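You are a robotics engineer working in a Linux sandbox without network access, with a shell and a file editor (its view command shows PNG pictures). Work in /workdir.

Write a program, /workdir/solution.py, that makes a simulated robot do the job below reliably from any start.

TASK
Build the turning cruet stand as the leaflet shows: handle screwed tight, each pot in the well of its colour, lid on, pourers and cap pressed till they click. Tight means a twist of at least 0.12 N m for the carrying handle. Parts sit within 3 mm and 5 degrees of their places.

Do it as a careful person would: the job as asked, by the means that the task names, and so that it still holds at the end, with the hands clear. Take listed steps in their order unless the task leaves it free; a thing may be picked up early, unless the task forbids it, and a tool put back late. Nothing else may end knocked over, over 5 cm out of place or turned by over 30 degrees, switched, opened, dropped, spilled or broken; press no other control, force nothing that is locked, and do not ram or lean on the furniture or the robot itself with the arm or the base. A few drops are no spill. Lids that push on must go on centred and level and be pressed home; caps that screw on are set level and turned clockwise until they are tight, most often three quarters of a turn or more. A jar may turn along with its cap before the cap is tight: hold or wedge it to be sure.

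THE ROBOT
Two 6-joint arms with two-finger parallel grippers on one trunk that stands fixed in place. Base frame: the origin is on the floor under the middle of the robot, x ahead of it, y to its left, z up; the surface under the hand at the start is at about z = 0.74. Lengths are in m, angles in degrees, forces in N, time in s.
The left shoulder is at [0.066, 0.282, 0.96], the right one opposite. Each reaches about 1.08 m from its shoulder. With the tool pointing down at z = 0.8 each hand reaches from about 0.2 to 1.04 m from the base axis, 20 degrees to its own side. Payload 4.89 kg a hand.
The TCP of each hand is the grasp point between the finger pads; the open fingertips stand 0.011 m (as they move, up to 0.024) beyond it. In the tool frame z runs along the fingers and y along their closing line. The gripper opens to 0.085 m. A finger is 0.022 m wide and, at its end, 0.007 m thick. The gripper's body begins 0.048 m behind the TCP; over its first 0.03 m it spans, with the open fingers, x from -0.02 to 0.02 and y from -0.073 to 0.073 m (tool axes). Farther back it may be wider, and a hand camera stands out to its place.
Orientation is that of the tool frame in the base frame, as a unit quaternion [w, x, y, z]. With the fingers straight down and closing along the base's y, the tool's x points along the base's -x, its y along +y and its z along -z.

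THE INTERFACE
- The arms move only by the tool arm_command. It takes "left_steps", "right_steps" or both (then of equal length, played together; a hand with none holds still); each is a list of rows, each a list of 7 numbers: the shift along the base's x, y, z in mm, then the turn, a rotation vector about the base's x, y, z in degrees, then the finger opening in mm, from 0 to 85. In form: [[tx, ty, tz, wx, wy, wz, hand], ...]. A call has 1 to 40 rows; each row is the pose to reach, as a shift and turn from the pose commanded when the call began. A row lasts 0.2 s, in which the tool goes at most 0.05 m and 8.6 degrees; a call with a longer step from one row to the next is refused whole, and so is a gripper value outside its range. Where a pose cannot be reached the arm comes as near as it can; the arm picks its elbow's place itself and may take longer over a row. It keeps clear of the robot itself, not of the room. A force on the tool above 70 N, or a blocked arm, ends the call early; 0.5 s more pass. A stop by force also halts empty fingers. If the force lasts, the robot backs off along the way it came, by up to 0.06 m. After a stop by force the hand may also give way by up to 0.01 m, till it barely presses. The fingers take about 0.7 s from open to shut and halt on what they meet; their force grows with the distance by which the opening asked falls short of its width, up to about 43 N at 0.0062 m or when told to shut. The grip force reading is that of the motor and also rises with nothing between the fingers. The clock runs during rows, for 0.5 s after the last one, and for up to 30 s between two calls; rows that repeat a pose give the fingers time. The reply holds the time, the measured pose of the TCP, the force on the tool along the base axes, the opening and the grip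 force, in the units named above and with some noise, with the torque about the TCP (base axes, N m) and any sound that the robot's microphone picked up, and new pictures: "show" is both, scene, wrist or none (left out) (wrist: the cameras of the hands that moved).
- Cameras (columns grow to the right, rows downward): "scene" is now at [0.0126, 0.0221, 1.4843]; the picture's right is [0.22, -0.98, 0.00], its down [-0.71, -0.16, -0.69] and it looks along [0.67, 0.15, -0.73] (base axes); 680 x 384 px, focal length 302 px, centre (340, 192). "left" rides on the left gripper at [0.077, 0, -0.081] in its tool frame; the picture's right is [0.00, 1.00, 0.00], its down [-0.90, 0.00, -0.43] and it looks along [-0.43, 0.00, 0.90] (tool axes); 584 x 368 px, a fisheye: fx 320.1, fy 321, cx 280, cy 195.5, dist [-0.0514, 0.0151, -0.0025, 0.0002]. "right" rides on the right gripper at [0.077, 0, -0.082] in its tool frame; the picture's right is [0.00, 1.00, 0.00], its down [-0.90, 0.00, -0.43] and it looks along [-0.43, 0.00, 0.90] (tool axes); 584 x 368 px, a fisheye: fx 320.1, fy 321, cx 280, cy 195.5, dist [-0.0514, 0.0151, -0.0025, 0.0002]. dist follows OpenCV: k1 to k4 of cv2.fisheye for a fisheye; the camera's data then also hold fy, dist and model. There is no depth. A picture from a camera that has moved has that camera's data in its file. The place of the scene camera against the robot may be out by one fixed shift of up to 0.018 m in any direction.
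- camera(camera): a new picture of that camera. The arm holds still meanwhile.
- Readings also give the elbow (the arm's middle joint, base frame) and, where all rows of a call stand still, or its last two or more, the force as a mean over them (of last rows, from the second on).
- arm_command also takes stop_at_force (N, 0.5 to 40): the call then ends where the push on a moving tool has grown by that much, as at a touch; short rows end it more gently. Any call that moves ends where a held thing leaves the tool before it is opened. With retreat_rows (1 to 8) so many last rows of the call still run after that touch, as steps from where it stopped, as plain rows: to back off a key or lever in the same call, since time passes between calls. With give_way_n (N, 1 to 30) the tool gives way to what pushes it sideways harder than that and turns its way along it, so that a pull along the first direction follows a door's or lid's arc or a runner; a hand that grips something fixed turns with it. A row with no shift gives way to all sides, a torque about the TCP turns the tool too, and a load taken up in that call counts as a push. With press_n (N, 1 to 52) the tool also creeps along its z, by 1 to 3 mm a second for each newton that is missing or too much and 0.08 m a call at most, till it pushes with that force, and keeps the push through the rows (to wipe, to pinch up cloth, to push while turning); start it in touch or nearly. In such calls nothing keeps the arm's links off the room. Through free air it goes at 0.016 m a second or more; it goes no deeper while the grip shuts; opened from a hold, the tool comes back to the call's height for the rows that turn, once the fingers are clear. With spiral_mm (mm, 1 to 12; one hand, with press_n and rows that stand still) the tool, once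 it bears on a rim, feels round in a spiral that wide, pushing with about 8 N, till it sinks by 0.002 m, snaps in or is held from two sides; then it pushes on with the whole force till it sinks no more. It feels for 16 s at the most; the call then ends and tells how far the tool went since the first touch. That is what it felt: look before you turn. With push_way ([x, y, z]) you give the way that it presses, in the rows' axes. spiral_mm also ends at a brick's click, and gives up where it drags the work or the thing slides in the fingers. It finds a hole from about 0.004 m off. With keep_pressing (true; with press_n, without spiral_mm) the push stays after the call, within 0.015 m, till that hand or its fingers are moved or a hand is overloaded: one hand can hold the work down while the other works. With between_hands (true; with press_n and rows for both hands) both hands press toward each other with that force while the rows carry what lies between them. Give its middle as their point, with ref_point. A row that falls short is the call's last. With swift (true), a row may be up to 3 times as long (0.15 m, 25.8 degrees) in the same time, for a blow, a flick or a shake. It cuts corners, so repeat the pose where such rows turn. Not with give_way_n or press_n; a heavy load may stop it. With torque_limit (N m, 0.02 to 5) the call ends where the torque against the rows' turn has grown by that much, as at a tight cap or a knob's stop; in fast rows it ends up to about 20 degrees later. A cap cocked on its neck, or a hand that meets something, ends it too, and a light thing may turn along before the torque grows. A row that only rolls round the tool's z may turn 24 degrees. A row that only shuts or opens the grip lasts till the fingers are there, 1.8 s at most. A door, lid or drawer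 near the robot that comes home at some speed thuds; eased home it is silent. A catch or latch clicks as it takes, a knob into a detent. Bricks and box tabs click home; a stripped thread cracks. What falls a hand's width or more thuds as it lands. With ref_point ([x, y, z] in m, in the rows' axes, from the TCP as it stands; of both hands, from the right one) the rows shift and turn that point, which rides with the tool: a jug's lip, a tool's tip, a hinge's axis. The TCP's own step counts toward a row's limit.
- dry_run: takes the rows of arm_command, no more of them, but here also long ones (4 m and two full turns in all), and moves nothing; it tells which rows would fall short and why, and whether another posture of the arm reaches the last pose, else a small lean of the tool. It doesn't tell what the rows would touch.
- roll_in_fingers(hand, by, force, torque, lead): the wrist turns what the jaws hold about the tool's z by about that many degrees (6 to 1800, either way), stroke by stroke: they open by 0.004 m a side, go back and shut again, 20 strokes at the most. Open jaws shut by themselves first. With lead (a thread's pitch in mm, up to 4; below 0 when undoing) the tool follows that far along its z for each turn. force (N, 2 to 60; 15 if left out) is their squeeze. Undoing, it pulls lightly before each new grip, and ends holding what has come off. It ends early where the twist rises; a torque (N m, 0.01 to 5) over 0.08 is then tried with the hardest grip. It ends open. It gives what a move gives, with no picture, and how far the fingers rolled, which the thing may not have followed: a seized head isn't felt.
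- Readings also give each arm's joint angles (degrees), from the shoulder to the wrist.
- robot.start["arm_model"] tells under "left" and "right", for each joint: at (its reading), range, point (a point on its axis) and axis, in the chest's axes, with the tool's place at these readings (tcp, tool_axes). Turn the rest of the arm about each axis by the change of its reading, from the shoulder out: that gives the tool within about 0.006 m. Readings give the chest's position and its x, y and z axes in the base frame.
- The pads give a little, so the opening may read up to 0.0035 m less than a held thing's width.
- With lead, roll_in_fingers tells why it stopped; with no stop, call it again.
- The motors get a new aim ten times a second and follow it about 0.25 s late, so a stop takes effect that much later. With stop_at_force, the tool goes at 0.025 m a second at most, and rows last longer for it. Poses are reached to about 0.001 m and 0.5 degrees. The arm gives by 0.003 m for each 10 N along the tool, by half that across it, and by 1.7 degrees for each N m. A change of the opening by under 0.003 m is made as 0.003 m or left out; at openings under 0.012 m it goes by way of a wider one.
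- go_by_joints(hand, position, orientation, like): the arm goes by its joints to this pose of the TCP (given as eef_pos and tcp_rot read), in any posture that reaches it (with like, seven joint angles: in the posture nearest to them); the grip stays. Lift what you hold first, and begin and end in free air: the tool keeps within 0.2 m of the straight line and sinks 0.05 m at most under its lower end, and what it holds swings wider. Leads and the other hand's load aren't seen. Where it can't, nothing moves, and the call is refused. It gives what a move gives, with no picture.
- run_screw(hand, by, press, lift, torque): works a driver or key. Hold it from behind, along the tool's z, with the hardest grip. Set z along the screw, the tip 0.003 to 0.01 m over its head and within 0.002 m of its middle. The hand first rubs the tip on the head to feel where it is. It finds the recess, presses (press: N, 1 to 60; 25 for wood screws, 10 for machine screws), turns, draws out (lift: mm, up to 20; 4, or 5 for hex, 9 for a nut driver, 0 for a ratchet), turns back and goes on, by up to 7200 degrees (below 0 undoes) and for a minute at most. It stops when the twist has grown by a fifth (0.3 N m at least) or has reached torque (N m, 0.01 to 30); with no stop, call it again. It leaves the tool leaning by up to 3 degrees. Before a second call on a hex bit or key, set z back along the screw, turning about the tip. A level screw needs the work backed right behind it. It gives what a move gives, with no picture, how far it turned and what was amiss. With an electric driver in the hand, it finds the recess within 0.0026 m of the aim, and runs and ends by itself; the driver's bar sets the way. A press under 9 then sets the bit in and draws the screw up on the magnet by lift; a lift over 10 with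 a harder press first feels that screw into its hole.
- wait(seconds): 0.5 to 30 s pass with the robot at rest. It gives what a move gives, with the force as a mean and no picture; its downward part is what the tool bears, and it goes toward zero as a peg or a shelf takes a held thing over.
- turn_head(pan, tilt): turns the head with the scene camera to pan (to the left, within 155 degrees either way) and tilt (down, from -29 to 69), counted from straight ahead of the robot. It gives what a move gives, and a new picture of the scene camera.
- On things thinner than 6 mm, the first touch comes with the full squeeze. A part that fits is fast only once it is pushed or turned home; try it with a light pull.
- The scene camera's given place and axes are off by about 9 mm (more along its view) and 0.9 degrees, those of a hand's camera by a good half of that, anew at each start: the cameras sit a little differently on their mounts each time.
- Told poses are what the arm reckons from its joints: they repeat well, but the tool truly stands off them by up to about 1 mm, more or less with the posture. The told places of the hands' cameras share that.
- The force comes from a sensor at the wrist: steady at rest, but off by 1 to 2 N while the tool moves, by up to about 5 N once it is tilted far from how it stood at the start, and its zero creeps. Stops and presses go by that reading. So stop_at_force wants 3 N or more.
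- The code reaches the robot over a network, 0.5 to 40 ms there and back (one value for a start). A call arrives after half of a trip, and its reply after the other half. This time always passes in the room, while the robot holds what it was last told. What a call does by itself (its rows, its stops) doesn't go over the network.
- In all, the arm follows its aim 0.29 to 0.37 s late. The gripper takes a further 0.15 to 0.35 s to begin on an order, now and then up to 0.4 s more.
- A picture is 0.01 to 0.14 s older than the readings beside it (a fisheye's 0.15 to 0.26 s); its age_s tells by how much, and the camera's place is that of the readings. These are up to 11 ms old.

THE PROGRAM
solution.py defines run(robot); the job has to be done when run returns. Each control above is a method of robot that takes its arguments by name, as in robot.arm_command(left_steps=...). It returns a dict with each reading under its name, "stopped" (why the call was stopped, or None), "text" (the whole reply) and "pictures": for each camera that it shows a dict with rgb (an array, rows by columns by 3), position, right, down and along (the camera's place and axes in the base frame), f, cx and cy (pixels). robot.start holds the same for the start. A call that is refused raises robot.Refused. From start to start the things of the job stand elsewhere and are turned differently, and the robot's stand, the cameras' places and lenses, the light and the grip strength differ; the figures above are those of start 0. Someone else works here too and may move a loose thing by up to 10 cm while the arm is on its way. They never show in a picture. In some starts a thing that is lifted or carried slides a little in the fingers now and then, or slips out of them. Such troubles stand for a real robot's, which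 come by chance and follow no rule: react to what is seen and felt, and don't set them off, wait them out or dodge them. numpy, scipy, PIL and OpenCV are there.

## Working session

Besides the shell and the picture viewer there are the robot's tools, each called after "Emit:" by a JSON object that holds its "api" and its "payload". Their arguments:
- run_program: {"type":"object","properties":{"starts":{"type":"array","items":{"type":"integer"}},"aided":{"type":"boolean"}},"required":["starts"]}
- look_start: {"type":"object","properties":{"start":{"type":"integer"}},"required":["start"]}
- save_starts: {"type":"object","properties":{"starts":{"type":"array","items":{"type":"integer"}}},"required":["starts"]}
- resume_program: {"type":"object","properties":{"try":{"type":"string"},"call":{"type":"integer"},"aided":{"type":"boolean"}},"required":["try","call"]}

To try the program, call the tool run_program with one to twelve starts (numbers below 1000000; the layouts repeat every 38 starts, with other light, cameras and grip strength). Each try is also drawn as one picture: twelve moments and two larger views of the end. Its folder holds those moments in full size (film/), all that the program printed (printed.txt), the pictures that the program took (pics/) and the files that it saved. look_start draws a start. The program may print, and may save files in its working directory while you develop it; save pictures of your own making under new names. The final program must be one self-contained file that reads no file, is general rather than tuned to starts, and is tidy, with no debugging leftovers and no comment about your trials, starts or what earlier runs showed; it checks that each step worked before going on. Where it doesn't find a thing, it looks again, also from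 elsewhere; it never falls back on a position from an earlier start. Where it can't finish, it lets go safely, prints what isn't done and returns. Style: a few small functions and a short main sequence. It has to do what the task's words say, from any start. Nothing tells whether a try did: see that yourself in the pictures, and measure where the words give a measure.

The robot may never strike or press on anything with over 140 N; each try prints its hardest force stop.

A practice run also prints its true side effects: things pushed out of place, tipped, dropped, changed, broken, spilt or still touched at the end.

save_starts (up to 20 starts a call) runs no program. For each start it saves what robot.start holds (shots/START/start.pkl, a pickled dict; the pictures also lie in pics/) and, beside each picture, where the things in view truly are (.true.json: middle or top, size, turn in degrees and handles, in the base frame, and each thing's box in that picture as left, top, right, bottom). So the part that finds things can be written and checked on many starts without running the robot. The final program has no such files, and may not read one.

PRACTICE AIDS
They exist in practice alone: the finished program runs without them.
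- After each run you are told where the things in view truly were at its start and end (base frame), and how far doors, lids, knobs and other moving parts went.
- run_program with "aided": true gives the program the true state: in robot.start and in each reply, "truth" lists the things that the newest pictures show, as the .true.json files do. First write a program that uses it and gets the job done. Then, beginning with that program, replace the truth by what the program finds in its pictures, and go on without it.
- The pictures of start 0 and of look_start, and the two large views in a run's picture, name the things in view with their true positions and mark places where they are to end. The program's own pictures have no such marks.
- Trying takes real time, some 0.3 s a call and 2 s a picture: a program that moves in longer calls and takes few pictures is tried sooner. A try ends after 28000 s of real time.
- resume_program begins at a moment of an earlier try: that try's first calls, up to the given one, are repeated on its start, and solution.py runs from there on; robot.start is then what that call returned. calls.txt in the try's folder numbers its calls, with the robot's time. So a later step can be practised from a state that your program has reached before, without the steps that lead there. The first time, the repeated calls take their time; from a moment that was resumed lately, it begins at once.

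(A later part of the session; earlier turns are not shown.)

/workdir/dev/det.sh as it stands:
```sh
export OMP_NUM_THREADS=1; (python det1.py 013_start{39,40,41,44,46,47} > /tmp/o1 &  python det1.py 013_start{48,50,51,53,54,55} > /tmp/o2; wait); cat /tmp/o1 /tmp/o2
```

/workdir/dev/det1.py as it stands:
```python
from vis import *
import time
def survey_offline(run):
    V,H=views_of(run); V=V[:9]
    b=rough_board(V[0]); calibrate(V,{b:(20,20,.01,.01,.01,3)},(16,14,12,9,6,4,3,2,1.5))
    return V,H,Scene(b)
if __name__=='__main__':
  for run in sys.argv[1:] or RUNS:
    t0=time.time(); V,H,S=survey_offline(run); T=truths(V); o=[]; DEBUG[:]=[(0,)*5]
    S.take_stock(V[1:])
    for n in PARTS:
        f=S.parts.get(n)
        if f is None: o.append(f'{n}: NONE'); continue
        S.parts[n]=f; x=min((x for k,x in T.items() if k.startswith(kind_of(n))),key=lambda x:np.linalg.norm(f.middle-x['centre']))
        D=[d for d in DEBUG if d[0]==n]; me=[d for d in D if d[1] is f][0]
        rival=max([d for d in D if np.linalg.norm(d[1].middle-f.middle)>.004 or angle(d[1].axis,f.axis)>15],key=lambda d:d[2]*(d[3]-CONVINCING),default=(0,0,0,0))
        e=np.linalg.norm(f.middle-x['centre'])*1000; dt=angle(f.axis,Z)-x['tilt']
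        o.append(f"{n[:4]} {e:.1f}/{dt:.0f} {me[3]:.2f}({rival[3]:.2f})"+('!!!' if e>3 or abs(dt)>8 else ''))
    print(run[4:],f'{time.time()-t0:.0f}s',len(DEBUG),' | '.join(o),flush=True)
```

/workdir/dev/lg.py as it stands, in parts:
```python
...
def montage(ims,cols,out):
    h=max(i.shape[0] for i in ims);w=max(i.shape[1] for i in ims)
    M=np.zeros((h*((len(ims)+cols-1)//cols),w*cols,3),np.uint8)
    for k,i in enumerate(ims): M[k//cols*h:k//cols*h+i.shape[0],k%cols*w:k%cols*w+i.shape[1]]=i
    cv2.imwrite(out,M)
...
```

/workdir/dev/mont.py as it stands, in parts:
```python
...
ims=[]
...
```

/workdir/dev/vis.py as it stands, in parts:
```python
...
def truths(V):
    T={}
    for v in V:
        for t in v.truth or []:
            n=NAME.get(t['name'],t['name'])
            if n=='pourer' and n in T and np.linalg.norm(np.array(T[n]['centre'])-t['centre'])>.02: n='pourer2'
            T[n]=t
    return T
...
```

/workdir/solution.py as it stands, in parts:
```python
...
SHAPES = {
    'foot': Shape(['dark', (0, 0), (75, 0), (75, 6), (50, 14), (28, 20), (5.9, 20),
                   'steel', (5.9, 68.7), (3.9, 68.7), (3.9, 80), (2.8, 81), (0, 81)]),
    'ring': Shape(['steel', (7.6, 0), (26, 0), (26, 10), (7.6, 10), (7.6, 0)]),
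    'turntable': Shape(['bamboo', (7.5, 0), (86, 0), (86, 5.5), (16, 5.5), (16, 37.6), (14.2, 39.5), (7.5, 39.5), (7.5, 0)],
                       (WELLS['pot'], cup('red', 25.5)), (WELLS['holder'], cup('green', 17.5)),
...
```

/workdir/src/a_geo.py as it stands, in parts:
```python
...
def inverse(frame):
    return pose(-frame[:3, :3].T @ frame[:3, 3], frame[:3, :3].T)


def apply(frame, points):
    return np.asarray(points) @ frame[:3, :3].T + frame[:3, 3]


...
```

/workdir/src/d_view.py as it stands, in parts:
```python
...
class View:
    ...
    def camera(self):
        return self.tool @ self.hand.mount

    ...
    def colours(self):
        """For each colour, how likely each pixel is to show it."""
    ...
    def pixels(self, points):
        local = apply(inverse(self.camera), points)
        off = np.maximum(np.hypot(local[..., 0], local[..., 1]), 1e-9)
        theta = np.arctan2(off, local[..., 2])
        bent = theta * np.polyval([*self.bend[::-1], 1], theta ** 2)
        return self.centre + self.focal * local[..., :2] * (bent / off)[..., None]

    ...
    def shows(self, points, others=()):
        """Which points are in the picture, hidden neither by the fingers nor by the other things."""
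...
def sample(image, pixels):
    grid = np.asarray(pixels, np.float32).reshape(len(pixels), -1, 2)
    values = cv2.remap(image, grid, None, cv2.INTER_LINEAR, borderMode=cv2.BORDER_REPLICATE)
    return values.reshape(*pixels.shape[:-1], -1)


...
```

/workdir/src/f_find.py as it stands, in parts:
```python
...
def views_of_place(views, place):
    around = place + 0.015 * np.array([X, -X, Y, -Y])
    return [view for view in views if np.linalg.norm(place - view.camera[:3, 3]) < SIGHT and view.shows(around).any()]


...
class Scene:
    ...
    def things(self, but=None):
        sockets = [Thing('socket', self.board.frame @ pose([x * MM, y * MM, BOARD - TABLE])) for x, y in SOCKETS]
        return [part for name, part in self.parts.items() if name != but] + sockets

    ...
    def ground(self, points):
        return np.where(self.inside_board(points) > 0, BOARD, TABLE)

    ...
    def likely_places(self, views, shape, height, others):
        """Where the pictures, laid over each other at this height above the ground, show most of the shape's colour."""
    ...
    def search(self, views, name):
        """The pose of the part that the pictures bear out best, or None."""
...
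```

```bash
cd /workdir/dev && cat lg.py mont.py hand1.py m2.py m3.py m6.py; cat ../tab2.py; python ../tab2.py 2>/dev/null | head -5; ls ../runs ../runs/013_start39
```

```text
import pickle,cv2,numpy as np,sys
def load(run): return pickle.load(open(f'/workdir/runs/{run}/log.pkl','rb'))
def montage(ims,cols,out):
    h=max(i.shape[0] for i in ims);w=max(i.shape[1] for i in ims)
    M=np.zeros((h*((len(ims)+cols-1)//cols),w*cols,3),np.uint8)
    for k,i in enumerate(ims): M[k//cols*h:k//cols*h+i.shape[0],k%cols*w:k%cols*w+i.shape[1]]=i
    cv2.imwrite(out,M)
def im(e,sc=1,txt='',crop=None):
    i=cv2.rotate(e['pic']['rgb'][:,:,::-1].copy(),cv2.ROTATE_180)
    if crop: i=i[crop[1]:crop[3],crop[0]:crop[2]]
    i=cv2.resize(i,None,fx=sc,fy=sc,interpolation=cv2.INTER_CUBIC if sc>1 else cv2.INTER_AREA)
    cv2.putText(i,txt+' '+e['label'],(4,14),0,0.45,(0,255,255),1); return i
import sys,cv2,numpy as np
# usage: mont.py out cols scale rot files...
out,cols,sc,rot=sys.argv[1],int(sys.argv[2]),float(sys.argv[3]),int(sys.argv[4])
ims=[]
for f in sys.argv[5:]:
    i=cv2.imread(f)
    if rot: i=cv2.rotate(i,cv2.ROTATE_180)
    i=cv2.resize(i,None,fx=sc,fy=sc,interpolation=cv2.INTER_CUBIC if sc>1 else cv2.INTER_AREA)
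    cv2.putText(i,f.split('/')[-1][:-4],(4,14),0,0.45,(0,255,255),1)
    ims.append(i)
h=max(i.shape[0] for i in ims);w=max(i.shape[1] for i in ims)
M=np.zeros((h*((len(ims)+cols-1)//cols),w*cols,3),np.uint8)
for k,i in enumerate(ims): M[k//cols*h:k//cols*h+i.shape[0],k%cols*w:k%cols*w+i.shape[1]]=i
cv2.imwrite(out,M)
import pickle
LOG=[]
M0=pose([0.077,0,-0.0815],Rotation.from_euler('ZYX',[90,0,-25.5],degrees=True).as_matrix())
MOUNT={'left':nudged(M0,np.r_[np.array([10.3,-.8,-6.6])*MM,np.radians([-.17,.08,-.42])]),'right':nudged(M0,np.r_[np.array([0,7.2,4.3])*MM,np.radians([-.07,-.28,-.19])])}
def ik(s,T):
    R=T[:3,:3]
    W=T[:3,3]-0.242*R[:,2]-[0.06,0.42*s,0.96]
    rho=np.hypot(W[0],W[1]); yaw=np.degrees(np.arctan2(W[1],W[0])+s*np.arcsin(0.134/rho))
    b,g,r=Rotation.from_matrix(turn(Z,-yaw)@R@DOWN).as_euler('YXZ',degrees=True)
    d=np.sqrt(rho**2-0.134**2)-0.1*np.cos(np.radians(b)); h=W[2]+0.1*np.sin(np.radians(b))
    L=np.hypot(d,h); c=(L*L-0.425**2-0.392**2)/(2*0.425*0.392)
    assert c<=1,T
    return np.array([yaw,b,g,r])
def fkR(q): return turn(Z,q[0])@Rotation.from_euler('YXZ',q[1:],degrees=True).as_matrix()@DOWN
def mm(x): return np.round(np.array(x)*1000,1).tolist()
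def down(p,yaw=0): return pose(p,turn(Z,yaw)@DOWN)
class Hand:
    def __init__(s,robot,name):
        s.r=robot; s.n=name; s.s=1 if name=='left' else -1; s.read(robot.start); s.g=85 if s.gap>0.08 else s.gap*1000 if s.gf<5 else 0; s.aim=s.T.copy(); s.mount=MOUNT[name]
    def read(s,d):
        s.d=d; q=d[s.n+'_tcp_rot']
        s.T=pose(d[s.n+'_eef_pos'],Rotation.from_quat([*q[1:],q[0]]).as_matrix()); s.gap=d[s.n+'_finger_gap']; s.F=np.array(d[s.n+'_force'])
        s.Q=np.array(d[s.n+'_ft_torque']); s.gf=d[s.n+'_finger_force']
    def extra(s):
        return [l for l in s.d['text'].split('\n') if not l.startswith(('left_','right_','time_s','chest','head','left joints','right joints'))]
    def send(s,path,**kw):
        rows=[[*((T[:3,3]-s.aim[:3,3])*1000),*Rotation.from_matrix(T[:3,:3]@s.aim[:3,:3].T).as_rotvec(degrees=True),s.g] for T in path]
        d=s.r.arm_command(**{s.n+'_steps':[[float(x) for x in r] for r in rows]},**kw); s.read(d)
        s.aim=s.T.copy() if d['stopped'] or kw.get('press_n') else path[-1]
        if s.extra(): print('    >',' | '.join(s.extra()).replace('the force on the tool changed by as much as was asked; the commanded pose now lies on the row\'s line, as far along as the tool got','TOUCH'))
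        return d
    def go(s,T,g=None,v=0.04,hold=2,**kw):
        if g is not None: s.g=g
        q1=ik(s.s,T); q0=ik(s.s,s.aim); p0=s.aim[:3,3]; p=T[:3,3]
        n=1
        while True:
            P=[pose(p0+(p-p0)*t,fkR(q0+(q1-q0)*t)) for t in np.linspace(0,1,n+1)]
            if np.linalg.norm(p-p0)/n<=v and max(Rotation.from_matrix(a[:3,:3]@b[:3,:3].T).magnitude() for a,b in zip(P,P[1:]))<np.radians(7.5): break
            n+=1
        P=P[1:]
        while len(P)>20: s.send(P[:18],**kw); P=P[18:]
        return s.send(P+[P[-1]]*hold,**kw)
    def exact(s,T,**kw):
        s.go(T,**kw); e0=s.T[:3,3]-T[:3,3]; a0=np.degrees(Rotation.from_matrix(s.T[:3,:3]@T[:3,:3].T).magnitude())
        s.send([pose(s.aim[:3,3]-e0,T[:3,:3]@s.T[:3,:3].T@s.aim[:3,:3])]*3)
        print('  exact',mm(e0),round(a0,2),'->',mm(s.T[:3,3]-T[:3,3]),round(np.degrees(Rotation.from_matrix(s.T[:3,:3]@T[:3,:3].T).magnitude()),2))
    def exact(s,T,**kw): s.go(T,**kw)
    def by(s,d,**kw): return s.go(shifted(s.aim,d),**kw)
    def touch(s,dz,F=5,v=0.003):
        p0=s.T[:3,3].copy(); s.by([0,0,-dz],v=v,hold=0,stop_at_force=F); s.show('touch',p0)
    def show(s,t,p0=None): print(' ',t,mm(s.T[:3,3]),'' if p0 is None else mm(s.T[:3,3]-p0),'F',s.F.tolist(),'Q',s.Q.tolist(),'gap',mm(s.gap),s.gf,'t',s.d['time_s'])
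    def grip(s,g):
        s.g=g; d=s.send([s.aim]*2); s.show(f'grip {g}'); return d
    def look(s,target,dist,R,label=''):
        c=(pose(axes=R)@s.mount); s.go(pose(np.array(target)-c[:3,3]-dist*c[:3,2],R)); return s.pic(label)
    def pic(s,label=''):
        d=s.r.camera(camera=s.n); p=d['pictures'][s.n]
        LOG.append(dict(pic=p,hand=s.n,p=s.T[:3,3],R=s.T[:3,:3],gap=s.gap,label=label,truth=d.get('truth')))
        return View(p,s.T,s.gap,s.mount)
    def held(s,n,guess,label='held'):
        v=s.pic(label+' '+n); f=fit([v],SHAPES[n],s.T@guess,[3,.3,2,.5,3,5],s.T[:3,:3]); h=inverse(s.T)@f
        print('  in hand',n,mm(h[:3,3]),np.round(h[:3,2],3),'expected',mm(guess[:3,3])); return h,v
def dump(): pickle.dump(LOG,open('log.pkl','wb'))
def tr(h,*names):
    d=h.r.camera(camera='scene')
    for t in d['truth']:
        if any(n in t['name'] for n in names): print('  TRUE',t['name'],t['centre'],t['yaw'],t['tilt'],t['foot_top_z'])

def side_grasp(c,a,tilt,along,depth):
    y=unit(np.cross(a,Z)); ah=unit(a*[1,1,0]); z=-np.sin(np.radians(tilt))*ah-np.cos(np.radians(tilt))*Z; R=np.c_[np.cross(y,z),y,z]
    if R[2,0]<-1e-6 or abs(R[2,0])<1e-6 and R[0,0]>0: R=R@turn(Z,180)
    return pose(c+along*a-z*depth,R)
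def best_yaw(s,f,h):
    best=None
    for yaw in range(0,360,10):
        G=pose(f[:3,3],turn(Z,yaw)@f[:3,:3])@inverse(h)
        try: q=ik(s,G)
        except AssertionError: continue
        cost=abs(q[1])+.2*abs(q[3])+(q[2]*s>0)*40
        if best is None or cost<best[0]: best=cost,G,q
    return best[1]
def run(robot):
  try:
    L=Arm(robot,'left'); Q=Arm(robot,'right'); T=truth(robot.start)
    C={n:np.array(t['centre']) for n,t in T.items()}
    Q.go([0.5,-0.5,1.05],DOWN)
    for yaw in (0,-75,-150,75,150):
        R=Rz(yaw)@DOWN
        L.look(C['bearing ring'],0.2,R,'cal')
        L.look([0.62,0.36,0.76],0.3,R,'cal')
    L.go([0.6,0.35,0.95],DOWN)
    for yaw in (0,-90):
        L.look(C['bamboo turntable'],0.19,Rz(yaw)@Ry(20)@DOWN,'tt top')
    L.go([0.6,0.35,0.95],DOWN)
    L.look(C['carrying handle'],0.16,Ry(20)@DOWN,'handle top')
    L.look([0.584,0.173,0.764],0.15,Ry(20)@DOWN,'pourer top')
    L.go([0.6,0.35,0.95],DOWN)
    # low views
    R=Ry(-45)@DOWN
    L.go([0.55,0.48,0.9],R)
    L.look(C['bamboo turntable']+[0,0,0.03],0.22,R,'tt low')
    L.go([0.55,0.2,0.95],R)
    L.look(C['iron foot']+[0,0,0.02],0.18,R,'foot low')
    L.go([0.55,0.45,1.05],DOWN)
    for yaw in (0,-75,-150,75,150):
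        R=Rz(yaw)@DOWN
        Q.look([0.62,0.0,0.76],0.2,R,'cal')
        Q.look([0.65,-0.03,0.76],0.3,R,'cal')
    Q.go([0.6,-0.1,0.95],DOWN)
    # hold and show
    Rv=Rz(-50)@Ry(-65)@DOWN
    spot=np.array([0.66,-0.05,0.97])
    for n,z,w,yaw in (('toothpick cap',0.785,34,0),('chilli pot lid',0.793,14,0),('toothpick holder',0.82,32,0),('chilli pot',0.803,48,0),('soy sauce cruet',0.843,26,0)):
        c=C[n]; R=Rz(yaw)@DOWN
        Q.go([c[0],c[1],0.9],R,g=w+16); Q.go([c[0],c[1],z],R,v=0.02); Q.pic('pre '+n); Q.grip(w-8)
        Q.go([c[0],c[1],0.9],R); Q.pic('held '+n)
        Q.go(spot,Rz(40)@DOWN)
        obj=spot+[0,0,c[2]-z]
        L.look(obj,0.17,Rv,'side '+n)
        L.go(L.p-[0,0,0.06]); L.pic('below '+n)
        L.go(L.p+[-0.05,0.08,0.06])
        Q.go([c[0],c[1],0.9],R); Q.go([c[0],c[1],z+0.0005],R,v=0.02); Q.grip(w+16); Q.go([c[0],c[1],0.9],R)
  finally: dump()
def run(robot):
  try:
    L=Hand(robot,'left'); Q=Hand(robot,'right')
    Q.go(down([0.5,-0.5,1.05]))
    post=np.array([.7291,.1674,0])
    # ring
    c=np.array([.5853,.2518,0]); f=pose(c+[0,0,.752])
    L.go(down(c+[0,0,.85]),g=66); L.exact(down(c+[0,0,.7748])); L.grip(44); h=inverse(L.T)@f
    L.by([0,0,.1]); L.exact(down(post+[0,0,.866])); h,v=L.held('ring',h)
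    for off in ([.004,0],[0,.003],[.002,0],[0,.001],[0,0]):
        print('ring offset',off)
        L.exact(down(post+[*off,.860])); L.touch(0.045,4)
        L.go(down(post+[*off,.860]),v=.02)
    L.exact(down(post+[0,0,.860])); L.touch(0.08,4,.005); L.pic('ring on'); L.grip(66); L.by([0,0,.1]); tr(L,'ring','foot')
    # turntable
    c=np.array([.6615,.4813,0]); f=pose(c+[0,0,.752],turn(Z,180))
    L.go(down(c+[0,0,.9]),g=44); L.exact(down(c+[0,0,.797])); L.grip(0); h=inverse(L.T)@f
    L.by([0,0,.1]); L.show('lifted'); L.exact(down(post+[0,0,.89])); h,v=L.held('turntable',h)
    for off in ([.003,0],[0,.002],[0.001,0]):
        print('tt offset',off)
        L.exact(down(post+[*off,.883])); L.touch(0.04,5)
        L.go(down(post+[*off,.883]),v=.02)
    L.exact(down(post+[0,0,.883])); L.touch(0.08,5,.005); L.pic('tt on'); L.grip(44); L.by([0,0,.1]); tr(L,'ring','foot','turnt')
    L.look(post+[0,0,.8],0.2,DOWN,'stand')
    # handle
    a=unit(np.array([-.983,.172,.09])); c=np.array([.4843,.4177,.7648]); f=pose(c-.042*a,swing(Z,a))
    y=unit(np.cross(a,Z)); ah=unit(a*[1,1,0]); z=unit(-ah-Z); R=np.c_[np.cross(y,z),y,z]
    if R[2,0]<0: R=R@turn(Z,180)
    T=pose(c+.029*a-z*0.014,R); print('tool',R.round(2),mm(T[:3,3]))
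    L.go(shifted(T,[0,0,.15]),g=46); L.go(shifted(T,-.04*z)); L.pic('pre handle'); L.exact(T,v=.02); L.grip(0); h=inverse(L.T)@f
    L.by([0,0,.12]); h,v=L.held('handle',h)
    best=None
    for yaw in range(0,360,15):
        G=pose([.54,.46,.752],turn(Z,yaw))@inverse(h); q=ik(1,G); cost=abs(q[1])+.3*abs(q[3])+(q[2]>0)*20
        if best is None or cost<best[0]: best=cost,G,q
    G=best[1]; print('q',best[2])
    L.go(shifted(G,[0,0,.06])); L.exact(shifted(G,[0,0,.005]),v=.02); L.held('handle',h); L.touch(.012,3,.002); L.grip(46); L.by(-.06*G[:3,2],v=.02); L.pic('stood'); tr(L,'handle')
    L.by([0,0,.08]); L.go(down([.54,.46,.9])); v=L.pic('handle up')
  finally: dump()
def run(robot):
  try:
    L=Hand(robot,'left'); post=np.array([.7291,.1674,0])
    Q=Hand(robot,'right'); L.go(down([.6,.35,1.0]))
    Q.go(down([.795,-.115,.92]),g=58); Q.go(down([.7945,-.115,.814]),v=.02); Q.grip(0); Q.by([0,0,.02]); Q.by([-.1,0,0]); Q.by([0,0,-.02],v=.01); Q.grip(58); Q.by([0,0,.1]); Q.go(down([.5,-.5,1.05]))
    tt=pose(post+[0,0,.782],turn(Z,-173)); hd=(SHAPES['handle'],pose(post+[0,0,.822]))
    def well(n):
        nonlocal tt
        w=apply(tt,[WELLS[n][0]*MM,WELLS[n][1]*MM,0]); r=w-post; return w*[1,1,0],np.degrees(np.arctan2(r[1],r[0]))+180
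    def pick(n,c,z,g,yaw=0,z0=.752):
        L.go(down([c[0],c[1],.97],yaw),g=g); L.go(down([c[0],c[1],z0+z+.04],yaw)); v=L.pic('pre '+n); f=fit([v],SHAPES[n],pose([c[0],c[1],z0]),[5,5,.3,.2,.2,9]); print(n,mm(f[:3,3]))
        L.go(down(f[:3,3]+[0,0,z],yaw),v=.02); L.grip(0); h=inverse(L.T)@f; L.go(down([c[0],c[1],.93+z],yaw)); return h
    def over(n,h,wn,z):
        nonlocal tt
        w,yaw=well(wn); L.go(down(w+[0,0,.93+h[2,3]],yaw)); L.go(down(w+[0,0,z+.012+h[2,3]],yaw)); h,v=L.held(n,h)
        tt=fit([v],SHAPES['turntable'],tt,[1,1,.5,.2,.2,5],others=[hd,(SHAPES[n],L.T@h)]); print('tt',mm(tt[:3,3]),np.degrees(np.arctan2(tt[1,0],tt[0,0])))
        w,_=well(wn); G=down(w+[0,0,z+.004+h[2,3]],yaw); return shifted(G,(w-(G@h)[:3,3])*[1,1,0]),h
    def trials(G,h,offs,dz,F=5):
        for off in offs:
            L.go(shifted(G,G[:3,:3]@[off[0]*MM,off[1]*MM,0]),v=.02); L.by([0,0,-dz],v=.002,hold=0,stop_at_force=F)
            print('   off',off,'tool err',mm(G[:3,:3].T@(L.T[:3,3]-G[:3,3]))[:2],'bottom z',mm((L.T@h)[2,3]),L.F)
            if off!=offs[-1]: L.go(pose([*L.aim[:2,3],G[2,3]],G[:3,:3]),v=.01)
    for n,c,z,g in (('soy',(.695,-.115),.072,58),):
        h=pick(n,c,z,g); G,h=over(n,h,n,.80)
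        trials(G,h,[(3,0),(2,0),(-1.2,0),(0,0)],.02); L.grip(g); L.by([0,0,.09]); tr(L,{'holder':'holder','pot':'chilli pot','soy':'soy'}[n],'turnt')
    L.go(down([.62,.2,1.0])); L.g=44
    n='pourer'; a=unit(np.array([-.69,-.72,0])); c=np.array([.585,.172,.7645]); f=pose(c-.018*a,swing(Z,a))
    v=L.look(c,.17,DOWN,n); f=fit([v],SHAPES[n],f,[5,5,.3,1,1,10]); a=f[:3,2]; c=apply(f,SHAPES[n].middle); print(mm(c),a)
    T=side_grasp(c,a,40,-.0035,.0195)
    L.go(shifted(T,[0,0,.08])); L.go(shifted(T,-.03*T[:3,2])); L.pic('pre pourer'); L.go(T,v=.02); L.grip(0); h=inverse(L.T)@f
    L.by([0,0,.12]); h,v=L.held(n,h)
    G=best_yaw(1,pose([.56,.40,.752]),h); print(ik(1,G))
    L.go(shifted(G,[0,0,.1])); L.go(shifted(G,[0,0,.005]),v=.02); L.held(n,h); L.touch(.012,3,.002); L.grip(44); L.by(-.06*G[:3,2],v=.02); L.pic('stood'); tr(L,'pourer')
    L.by([0,0,.1]); h=pick(n,(.56,.40),.035,40); G,h=over(n,h,'soy',.869)
    trials(G,h,[(3,0),(2,0),(-1.2,0),(0,0)],.016)
    for F in (10,20,30,40):
        L.send([L.aim]*5,press_n=F); L.show(f'press {F}'); print(mm((L.T@h)[2,3]))
        if 'click' in L.d['text']: break
    L.held(n,h); L.grip(40); L.by([0,0,.06]); tr(L,'pourer','soy','turnt')
    h=pick('lid',(.664,.015),.042,30); G,h=over('lid',h,'pot',.833)
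    trials(G,h,[(3,0),(2,0),(0,0)],.016); L.grip(30); L.by([0,0,.09]); tr(L,'chilli','turnt')
    h=pick('cap',(.566,.111),.029,48); G,h=over('cap',h,'holder',.850)
    trials(G,h,[(3,0),(2,0),(-1.2,0),(0,0)],.024)
    for F in (10,20,30,40):
        L.send([L.aim]*5,press_n=F); L.show(f'press {F}'); print(mm((L.T@h)[2,3]))
        if 'click' in L.d['text']: break
    L.held('cap',h); L.grip(48); L.by([0,0,.09]); tr(L,'toothpick','turnt')
    L.g=85
    for yaw in (0,90,-90): L.look(post+[0,0,.84],.22,turn(Z,yaw)@DOWN,'stand')
  finally: dump()
import json,glob,sys,os
import numpy as np
norm={'iron foot':(0.793,0),'bearing ring':(.757,0),'bamboo turntable':(.772,0),'soy sauce cruet':(.791,0),'vinegar cruet':(.791,0),'chilli pot':(.773,0),'chilli pot lid':(.767,0),'toothpick holder':(.781,0),'carrying handle':(.765,84),'steel pourer':(.764,90),'toothpick cap':(.761,0)}
allp=[]
for s in range(38):
    seen={}
    for c in ['scene','left','right']:
        for t in json.load(open(f'shots/{s}/pics/000_{c}.true.json'))['things']:
            seen[(t['name'],tuple(t['centre']))]=t
    b=[t for t in seen.values() if t['name']=='blue board'][0]
    out=[]
    n=0
    for t in seen.values():
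        if t['name'] in norm:
            n+=1
            allp.append((t['name'],t['centre']))
            z,ti=norm[t['name']]
            if abs(t['centre'][2]-z)>.0015 or abs(t['tilt']-ti)>1: out.append(f"{t['name']}({t['centre'][0]},{t['centre'][1]},{t['centre'][2]} t{t['tilt']})")
    print(s,n,b['centre'][:2],b['yaw'],'; '.join(out), [t['name'] for t in seen.values() if t['name'] not in norm and t['name'] not in('blue board','yellow t-shirt','cruet stand leaflet')])
for n in norm:
    a=np.array([c for m,c in allp if m==n]);print(n,a.min(0),a.max(0))
../runs:
002_start1
004_start0
005_start0
006_start0
007_start0
008_start0
009_start0
010_start0
011_start0
012_start38
012_start40
012_start41
013_start39
013_start40
013_start41
013_start44
013_start46
013_start47
013_start48
013_start50
013_start51
013_start53
013_start54
013_start55

../runs/013_start39:
calls.txt
film
film.png
log.pkl
pics
printed.txt
solution.py
```

View /workdir/start0/pics/000_scene.png

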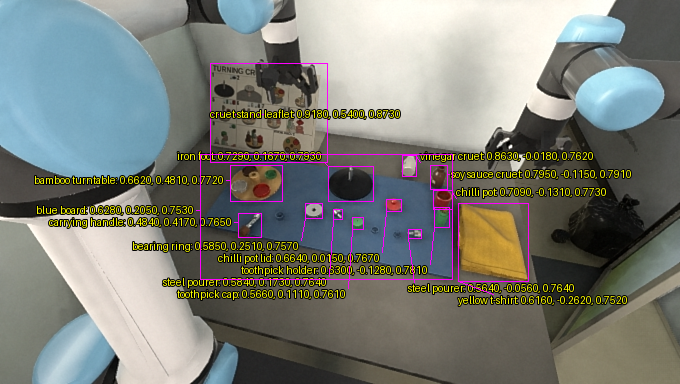

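```bash
cd /workdir && python tab2.py
```

```text
0 12 [0.628, 0.205] -90.0 vinegar cruet(0.863,-0.018,0.762 t90) []
1 12 [0.685, 0.234] -90.0 vinegar cruet(0.925,-0.03,0.762 t90); toothpick holder(0.903,0.073,0.756 t90) []
2 12 [0.744, 0.12] -90.0 bearing ring(0.565,-0.027,0.754 t22); chilli pot lid(0.927,-0.02,0.761 t29) []
3 12 [0.675, 0.236] -91.0 vinegar cruet(0.91,-0.059,0.762 t90); steel pourer(0.862,-0.13,0.752 t90); toothpick cap(0.905,0.212,0.749 t180) []
4 12 [0.695, 0.188] -90.0 bearing ring(0.518,0.289,0.755 t23); soy sauce cruet(0.932,-0.036,0.762 t90) []
5 12 [0.687, 0.15] -90.0 chilli pot(0.747,-0.236,0.768 t25) []
6 12 [0.745, 0.038] -90.0 carrying handle(0.655,0.178,0.794 t0) []
7 12 [0.732, 0.106] -88.0 soy sauce cruet(0.898,-0.331,0.762 t90) []
8 12 [0.62, 0.089] -89.0 chilli pot(0.81,-0.14,0.768 t23); toothpick holder(0.842,0.163,0.756 t90); carrying handle(0.45,0.254,0.761 t73) []
9 12 [0.695, 0.088] -90.0 toothpick holder(0.839,-0.325,0.756 t90); toothpick cap(0.874,-0.054,0.757 t35) []
10 12 [0.695, 0.088] -90.0 bearing ring(0.518,-0.091,0.754 t22); soy sauce cruet(0.945,-0.276,0.762 t90); toothpick cap(0.915,-0.118,0.749 t180) []
11 12 [0.744, 0.104] -90.0 chilli pot(0.849,-0.279,0.769 t27) []
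12 12 [0.695, 0.088] -90.0 soy sauce cruet(0.934,-0.075,0.762 t90); vinegar cruet(0.932,-0.153,0.762 t90); chilli pot(0.846,-0.304,0.767 t19) []
13 12 [0.695, 0.038] -90.0 vinegar cruet(0.455,-0.113,0.762 t90); chilli pot lid(0.724,-0.346,0.761 t30) []
14 12 [0.631, 0.154] -91.0 steel pourer(0.917,-0.018,0.753 t90) []
15 12 [0.695, 0.038] -90.0 chilli pot(0.88,-0.32,0.768 t25); carrying handle(0.514,0.21,0.761 t73); steel pourer(0.449,-0.086,0.753 t90); steel pourer(0.783,-0.409,0.753 t90) []
16 12 [0.695, 0.088] -90.0 iron foot(0.882,0.068,0.791 t8); steel pourer(0.73,-0.313,0.751 t119) []
17 12 [0.645, 0.088] -90.0 toothpick cap(0.429,-0.098,0.749 t180) []
18 12 [0.695, 0.188] -90.0 vinegar cruet(0.926,-0.024,0.762 t90); steel pourer(0.51,0.291,0.752 t90) []
19 12 [0.645, 0.188] -90.0 vinegar cruet(0.874,0.033,0.762 t90); chilli pot(0.462,0.003,0.769 t28); carrying handle(0.555,0.328,0.794 t0) []
20 12 [0.695, 0.088] -90.0 vinegar cruet(0.93,-0.055,0.762 t90); toothpick holder(0.483,-0.103,0.756 t90) []
21 12 [0.745, 0.138] -90.0 soy sauce cruet(0.514,-0.002,0.762 t90); toothpick holder(0.972,-0.191,0.756 t90) []
22 12 [0.793, 0.228] -90.0  []
23 12 [0.743, 0.219] -90.0  []
24 12 [0.645, 0.138] -90.0  []
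25 12 [0.695, 0.138] -90.0 vinegar cruet(0.925,-0.092,0.762 t90); toothpick cap(0.511,-0.015,0.756 t25) []
26 12 [0.688, 0.227] -90.0  []
27 11 [0.695, 0.188] -90.0 vinegar cruet(0.862,-0.257,0.762 t90); toothpick holder(0.911,-0.066,0.756 t90) []
28 12 [0.745, 0.188] -90.0 chilli pot(0.934,0.052,0.767 t20); toothpick holder(0.957,0.125,0.756 t90); carrying handle(0.558,0.341,0.758 t95); steel pourer(0.788,-0.197,0.752 t90) []
29 12 [0.745, 0.138] -90.0 vinegar cruet(0.984,0.043,0.762 t90); chilli pot lid(0.77,-0.245,0.762 t32) []
30 12 [0.645, 0.238] -90.0 steel pourer(0.837,0.09,0.752 t90) []
31 12 [0.728, 0.169] -90.0 chilli pot(0.909,-0.154,0.769 t27); toothpick holder(0.949,-0.078,0.756 t90) []
32 12 [0.745, 0.038] -90.0 steel pourer(0.866,-0.345,0.752 t90) []
33 12 [0.636, 0.024] -90.0  []
34 12 [0.645, 0.088] -90.0 carrying handle(0.555,0.228,0.794 t0); toothpick cap(0.858,-0.011,0.749 t180) []
35 12 [0.695, 0.138] -90.0 chilli pot(0.877,-0.058,0.769 t31); chilli pot lid(0.775,-0.246,0.761 t30); carrying handle(0.525,0.291,0.761 t72) []
36 12 [0.645, 0.238] -90.0 chilli pot lid(0.829,-0.14,0.761 t27) []
37 12 [0.695, 0.038] -90.0 chilli pot(0.877,-0.118,0.769 t32); chilli pot lid(0.88,-0.284,0.761 t28); toothpick holder(0.837,-0.349,0.769 t0) []
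iron foot [ 0.621 -0.006  0.791] [0.882 0.284 0.793]
bearing ring [ 0.477 -0.091  0.754] [0.913 0.299 0.757]
bamboo turntable [0.608 0.261 0.772] [0.831 0.576 0.772]
soy sauce cruet [ 0.514 -0.345  0.762] [0.945 0.18  0.791]
vinegar cruet [ 0.455 -0.257  0.762] [0.984 0.17  0.791]
chilli pot [ 0.462 -0.331  0.767] [0.949 0.245 0.773]
chilli pot lid [ 0.499 -0.346  0.761] [0.949 0.22  0.767]
toothpick holder [ 0.483 -0.349  0.756] [0.972 0.198 0.781]
carrying handle [0.45  0.168 0.758] [0.679 0.486 0.794]
steel pourer [ 0.449 -0.409  0.751] [0.917 0.291 0.765]
toothpick cap [ 0.429 -0.238  0.749] [0.915 0.28  0.761]
```

```bash
cd /workdir/dev && bash det.sh
```

```text
start39 23s 121 turn 0.7/0 0.42(0.10) | foot 1.0/0 0.56(0.00) | soy 0.6/0 0.44(0.22) | vine 0.9/0 0.71(0.27) | pot 0.8/0 0.41(0.24) | hold 0.9/3 0.75(0.38) | hand 1.5/1 0.54(0.00) | lid 0.7/0 0.66(0.40) | cap 0.6/1 0.75(0.49) | ring 0.2/1 0.72(0.67) | pour 0.4/1 0.52(0.47) | pour 0.8/0 0.47(0.30)
start40 22s 124 turn 0.8/0 0.40(0.00) | foot 1.7/1 0.55(0.00) | soy 0.6/0 0.44(0.28) | vine 0.4/0 0.69(0.09) | pot 0.9/0 0.37(0.25) | hold 0.3/0 0.54(0.49) | hand 1.1/2 0.43(0.00) | lid 0.5/-3 0.53(0.30) | cap 1.5/2 0.66(0.45) | ring: NONE | pour 5.8/-6 0.27(0.24)!!! | pourer 2: NONE
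start41 15s 117 turn 0.8/0 0.39(0.09) | foot 0.5/0 0.49(0.00) | soy 1.2/1 0.44(0.26) | vine 0.7/0 0.79(0.33) | pot 0.4/0 0.46(0.56) | hold 0.5/0 0.55(0.55) | hand 0.9/2 0.53(0.00) | lid 0.5/1 0.66(0.41) | cap 0.5/-1 0.62(0.61) | ring 0.5/0 0.74(0.72) | pour 1.1/-2 0.35(0.34) | pour 0.6/0 0.52(0.34)
start44 16s 131 turn 0.1/0 0.33(0.10) | foot 0.9/1 0.48(0.00) | soy 0.4/0 0.37(0.24) | vine 207.7/103 0.29(0.26)!!! | pot 1.5/0 0.46(0.60) | hold 1.5/1 0.43(0.41) | hand 1.3/2 0.41(0.37) | lid 1.2/0 0.62(0.37) | cap 1.0/2 0.70(0.47) | ring 1.3/2 0.47(0.46) | pour 1.9/-1 0.60(0.50) | pour 1.1/0 0.50(0.29)
start46 16s 128 turn 0.4/0 0.46(0.09) | foot 1.0/1 0.63(0.00) | soy 0.7/0 0.54(0.26) | vine 0.6/0 0.46(0.29) | pot 1.4/1 0.52(0.62) | hold 0.8/1 0.67(0.35) | hand 1.8/0 0.64(0.23) | lid 0.8/1 0.68(0.40) | cap 0.5/0 0.76(0.52) | ring 1.1/1 0.73(0.64) | pour 0.8/0 0.55(0.54) | pour 0.2/0 0.54(0.35)
start47 21s 139 turn 0.9/0 0.33(0.06) | foot 0.4/0 0.48(0.00) | soy 1.3/1 0.42(0.23) | vinegar: NONE | pot 0.4/1 0.40(0.49) | hold 0.7/3 0.72(0.47) | hand 1.5/0 0.52(0.18) | lid 0.5/0 0.67(0.39) | cap 1.5/0 0.77(0.55) | ring 0.4/1 0.74(0.73) | pour 0.4/1 0.54(0.51) | pour 0.9/-2 0.51(0.23)
start48 24s 133 turn 0.3/0 0.44(0.00) | foot 0.2/0 0.65(0.00) | soy 3.6/13 0.33(0.25)!!! | vine 386.5/19 0.26(0.25)!!! | pot 0.2/0 0.45(0.55) | hold 1.0/1 0.47(0.51) | hand 1.6/0 0.55(0.12) | lid 0.6/0 0.68(0.41) | cap 1.2/-2 0.62(0.62) | ring 1.0/1 0.44(0.28) | pour 74.5/-44 0.27(0.24)!!! | pour 7.8/-70 0.25(0.21)!!!
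start50 24s 133 turn 0.7/0 0.44(0.00) | foot 0.6/0 0.59(0.00) | soy 25.0/-3 0.32(0.32)!!! | vine 1.3/1 0.48(0.34) | pot 1.0/-1 0.50(0.40) | hold 0.7/0 0.45(0.51) | hand 1.7/-0 0.55(0.23) | lid 1.0/1 0.54(0.34) | cap 0.5/2 0.72(0.49) | ring 1.0/1 0.75(0.55) | pour 1.4/1 0.50(0.48) | pour 0.3/0 0.48(0.27)
start51 22s 128 turn 0.2/0 0.45(0.00) | foot 0.2/0 0.59(0.00) | soy 0.3/0 0.38(0.26) | vine 0.7/0 0.67(0.36) | pot 0.7/0 0.49(0.59) | hold 0.7/0 0.48(0.50) | hand 1.2/-1 0.56(0.21) | lid 1.0/-1 0.66(0.33) | cap 0.3/2 0.78(0.50) | ring 0.3/0 0.75(0.73) | pour 0.9/0 0.51(0.33) | pourer 2: NONE
start53 17s 127 turn 0.6/0 0.37(0.08) | foot 0.5/0 0.44(0.00) | soy 1.1/0 0.43(0.27) | vinegar: NONE | pot 1.1/0 0.48(0.55) | hold 0.9/0 0.45(0.43) | hand 1.9/2 0.52(0.46) | lid 0.5/1 0.66(0.41) | cap 0.2/1 0.71(0.46) | ring 0.8/0 0.72(0.67) | pour 3.5/14 0.40(0.37)!!! | pour 2.6/-8 0.42(0.30)!!!
start54 15s 128 turn 0.3/0 0.40(0.00) | foot 0.6/-0 0.45(0.00) | soy 0.8/0 0.47(0.24) | vinegar: NONE | pot 3.7/88 0.30(0.28)!!! | hold 0.6/0 0.44(0.47) | hand 1.6/0 0.44(0.00) | lid 0.5/1 0.64(0.41) | cap 0.9/1 0.62(0.43) | ring 0.8/1 0.70(0.70) | pourer: NONE | pourer 2: NONE
start55 14s 118 turn 0.3/0 0.42(0.06) | foot 1.0/0 0.56(0.00) | soy 1.2/0 0.36(0.29) | vine 0.9/0 0.64(0.23) | pot 1.0/1 0.48(0.61) | hold 0.8/0 0.42(0.44) | hand 0.7/2 0.50(0.14) | lid 0.9/1 0.71(0.43) | cap 0.7/-2 0.60(0.56) | ring 0.5/1 0.61(0.43) | pour 0.8/0 0.49(0.47) | pour 1.0/-1 0.47(0.27)
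```

```bash
cd /workdir/dev && cat > det2.py <<'E'
from det1 import *
# det2.py run kind : montage of the views near the true place of kind, with colour share
run,kind=sys.argv[1:3]
V,H,S=survey_offline(run); T=truths(V); ims=[]
for k,x in T.items():
    if not k.startswith(kind): continue
    c=np.array(x['centre']); print(k,c,x['tilt'])
    near=views_of_place(V[1:],c); near.sort(key=lambda v:np.linalg.norm(v.camera[:3,3]-c))
    for v in near[:5]:
        u,w=v.pixels(c).astype(int); r=50
        pad=lambda a:cv2.copyMakeBorder(a,r,r,r,r,cv2.BORDER_CONSTANT)[w:w+2*r,u:u+2*r]
        a=pad(v.rgb[:,:,::-1].copy()); b=pad(np.uint8(255*np.clip(v.colours[SHAPES[kind].colour],0,1)))
        ims.append(cv2.resize(np.vstack([a,np.dstack([b]*3)]),None,fx=1.6,fy=1.6,interpolation=cv2.INTER_CUBIC))
montage(ims,len(ims),sys.argv[3])
E
python det2.py 013_start47 vinegar /tmp/a.png; python det2.py 013_start54 vinegar /tmp/b.png;  python det2.py 013_start54 pourer /tmp/c.png; python det2.py 013_start48 pourer /tmp/d.png;  python mont.py /tmp/m.png 1 1 0 /tmp/a.png /tmp/b.png /tmp/c.png /tmp/d.png
```

```text
vinegar [0.576 0.03  0.791] 0
vinegar [ 0.722 -0.132  0.791] 0
pourer [ 0.73  -0.313  0.751] 119
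pourer2 [ 0.611 -0.079  0.764] 90
pourer [ 0.846 -0.164  0.765] 90
pourer2 [ 0.749 -0.052  0.765] 90Traceback (most recent call last):
  File "/workdir/dev/det2.py", line 13, in <module>
    ims.append(cv2.resize(np.vstack([a,np.dstack([b]*3)]),None,fx=1.6,fy=1.6,interpolation=cv2.INTER_CUBIC))
               ~~~~~~~~~~^^^^^^^^^^^^^^^^^^^^^^^^^^^^^^^^^^^^^^^^^^^^^^^^^^^^^^^^^^^^^^^^^^^^^^^^^^^^^^^^^^
cv2.error: OpenCV(4.12.0) /io/opencv/modules/imgproc/src/resize.cpp:4208: error: (-215:Assertion failed) !ssize.empty() in function 'resize'
```

View /tmp/m.png

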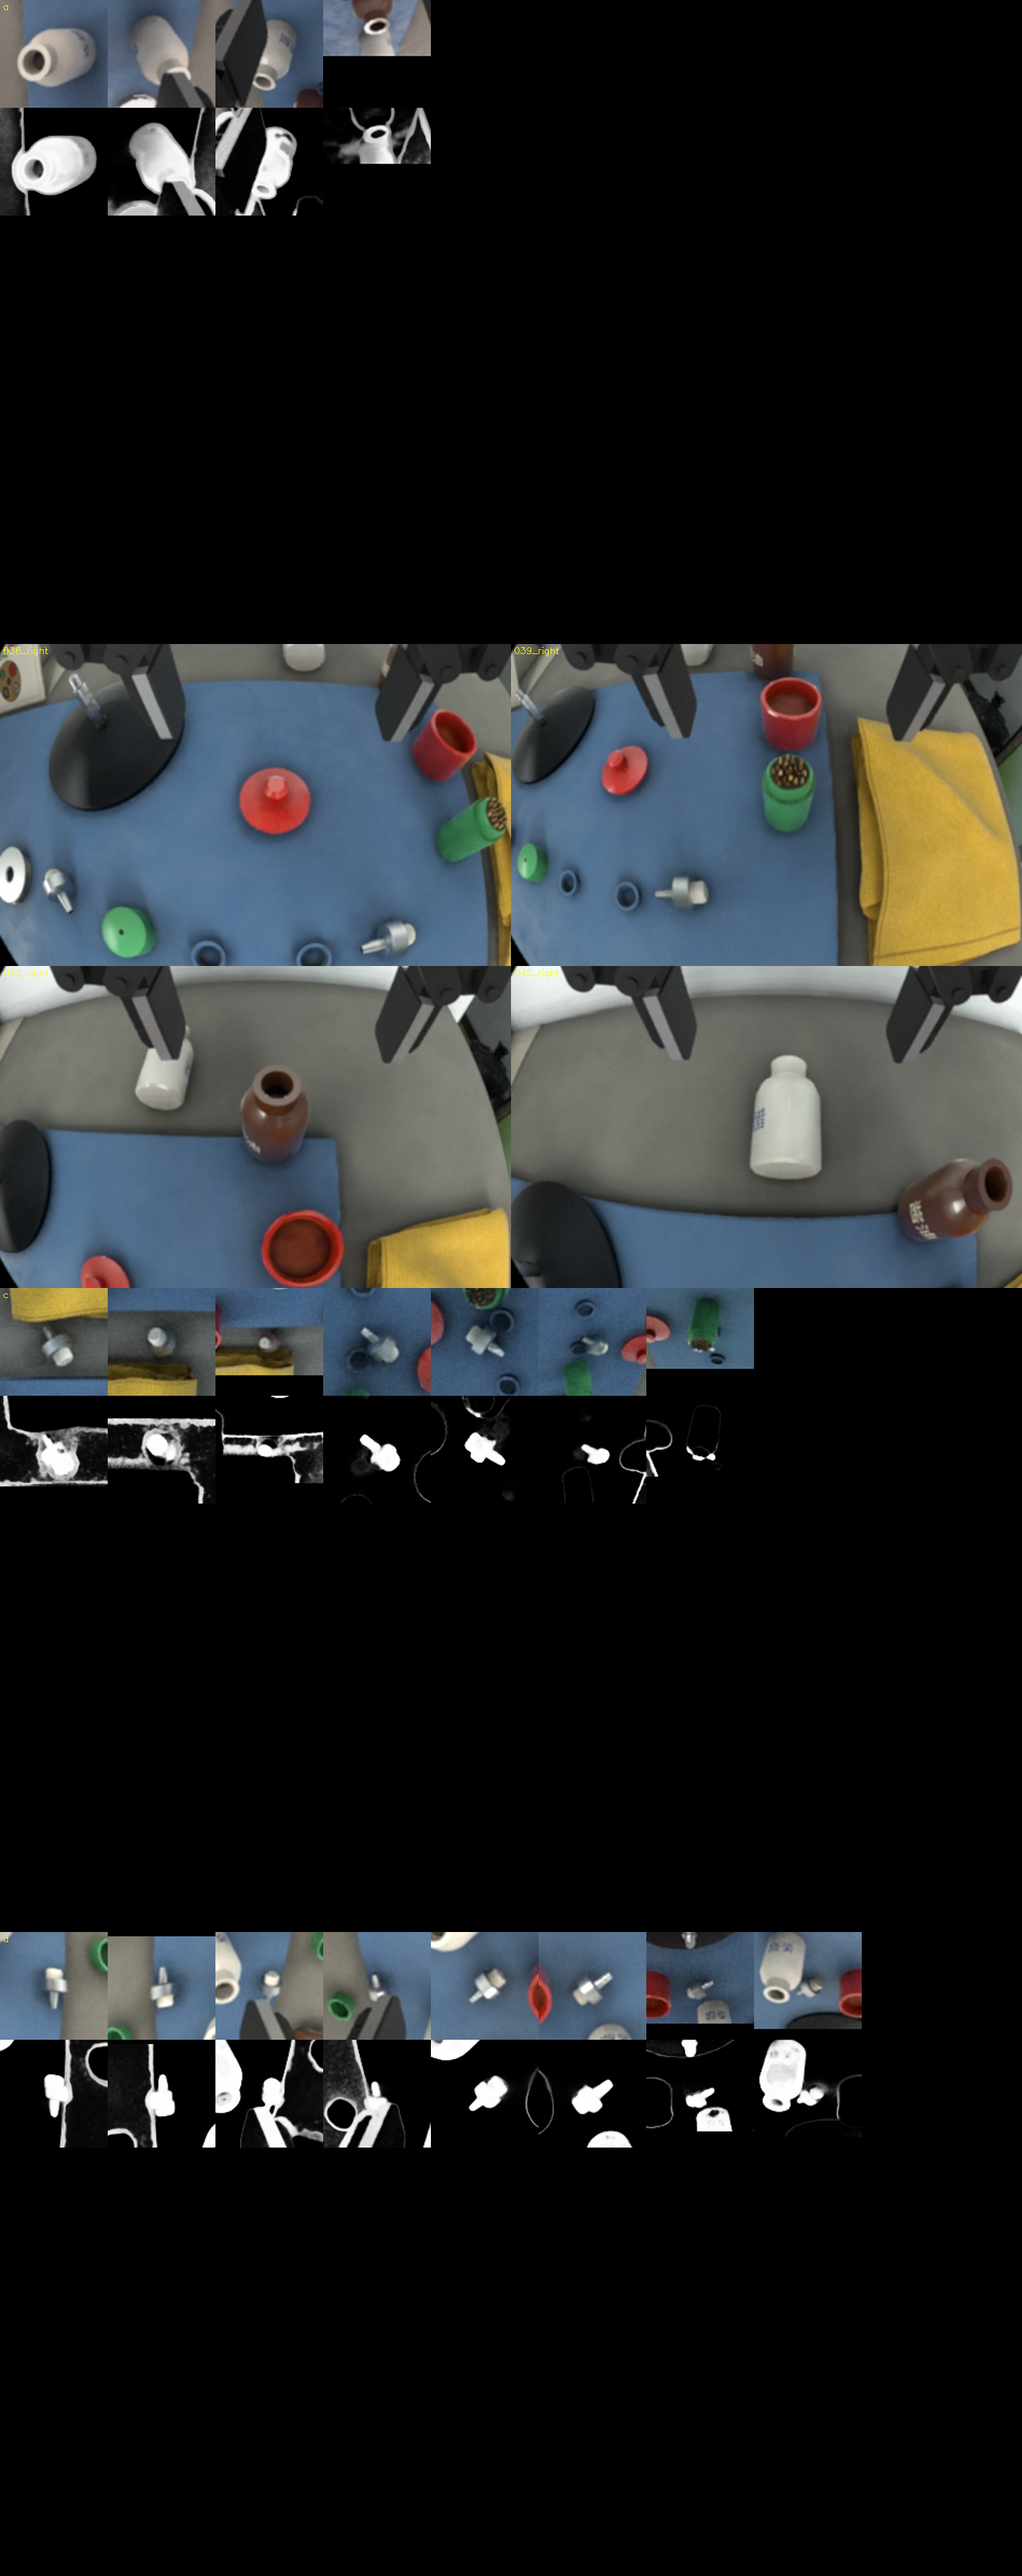

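```bash
cd /workdir/dev && cat > det3.py <<'E'
from det1 import *
ims=[]
for arg in sys.argv[2:]:
    run,kind=arg.split(':'); run='013_start'+run
    V,H,S=survey_offline(run); T=truths(V); views=V[1:]; shape=SHAPES[kind]; height=shape.radius if kind in('pourer','handle') else shape.heart[2]
    DEBUG[:]=[]
    for n in PARTS[:PARTS.index(kind)]:
        p=S.search(views,n)
        if p: S.parts[n]=p
    others=S.things(); self=S
    x, y = np.meshgrid(np.arange(-0.38, 0.34, CELL), np.arange(-0.58, 0.56, CELL), indexing='ij')
    cells = apply(self.board.frame, np.dstack([x, y, 0 * x]))
    cells[..., 2] = self.ground(cells) + height
    votes, voters = np.zeros(x.shape), np.full(x.shape, 1e-3)
    for view in views:
        rays = cells - view.camera[:3, 3]
        seen = (np.linalg.norm(rays, axis=-1) < SIGHT) & ((x < 0.175) | (y < 0.09))
        seen[seen] = view.shows((cells - rays * height / rays[..., 2:])[seen], others)
        votes += seen * sample(view.colours[shape.colour], view.pixels(cells))[..., 0]
        voters += seen
    im=np.dstack([np.uint8(255*np.clip(votes/voters,0,1))]*3); im[...,0]=np.where(voters<.5,150,np.where(voters<1.5,np.maximum(im[...,0],70),im[...,0]))
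    im=cv2.resize(im,None,fx=2,fy=2)
    def mark(p,c):
        q=apply(inverse(S.board.frame),p); cv2.circle(im,(int((q[1]+.58)/CELL*2),int((q[0]+.38)/CELL*2)),12 if c[2] else 9,c,1)
    for p in S.likely_places(views,shape,height,others): mark(p,(0,0,255))
    for k,t in T.items():
        if k.startswith(kind): mark(np.array(t['centre']),(0,255,0))
    ims.append(im[::-1,::-1])
montage(ims,2,sys.argv[1])
E
python det3.py /tmp/m.png 47:vinegar 54:vinegar 54:pourer 48:pourer 40:ring 51:pourer
```

```text
(no output)
```

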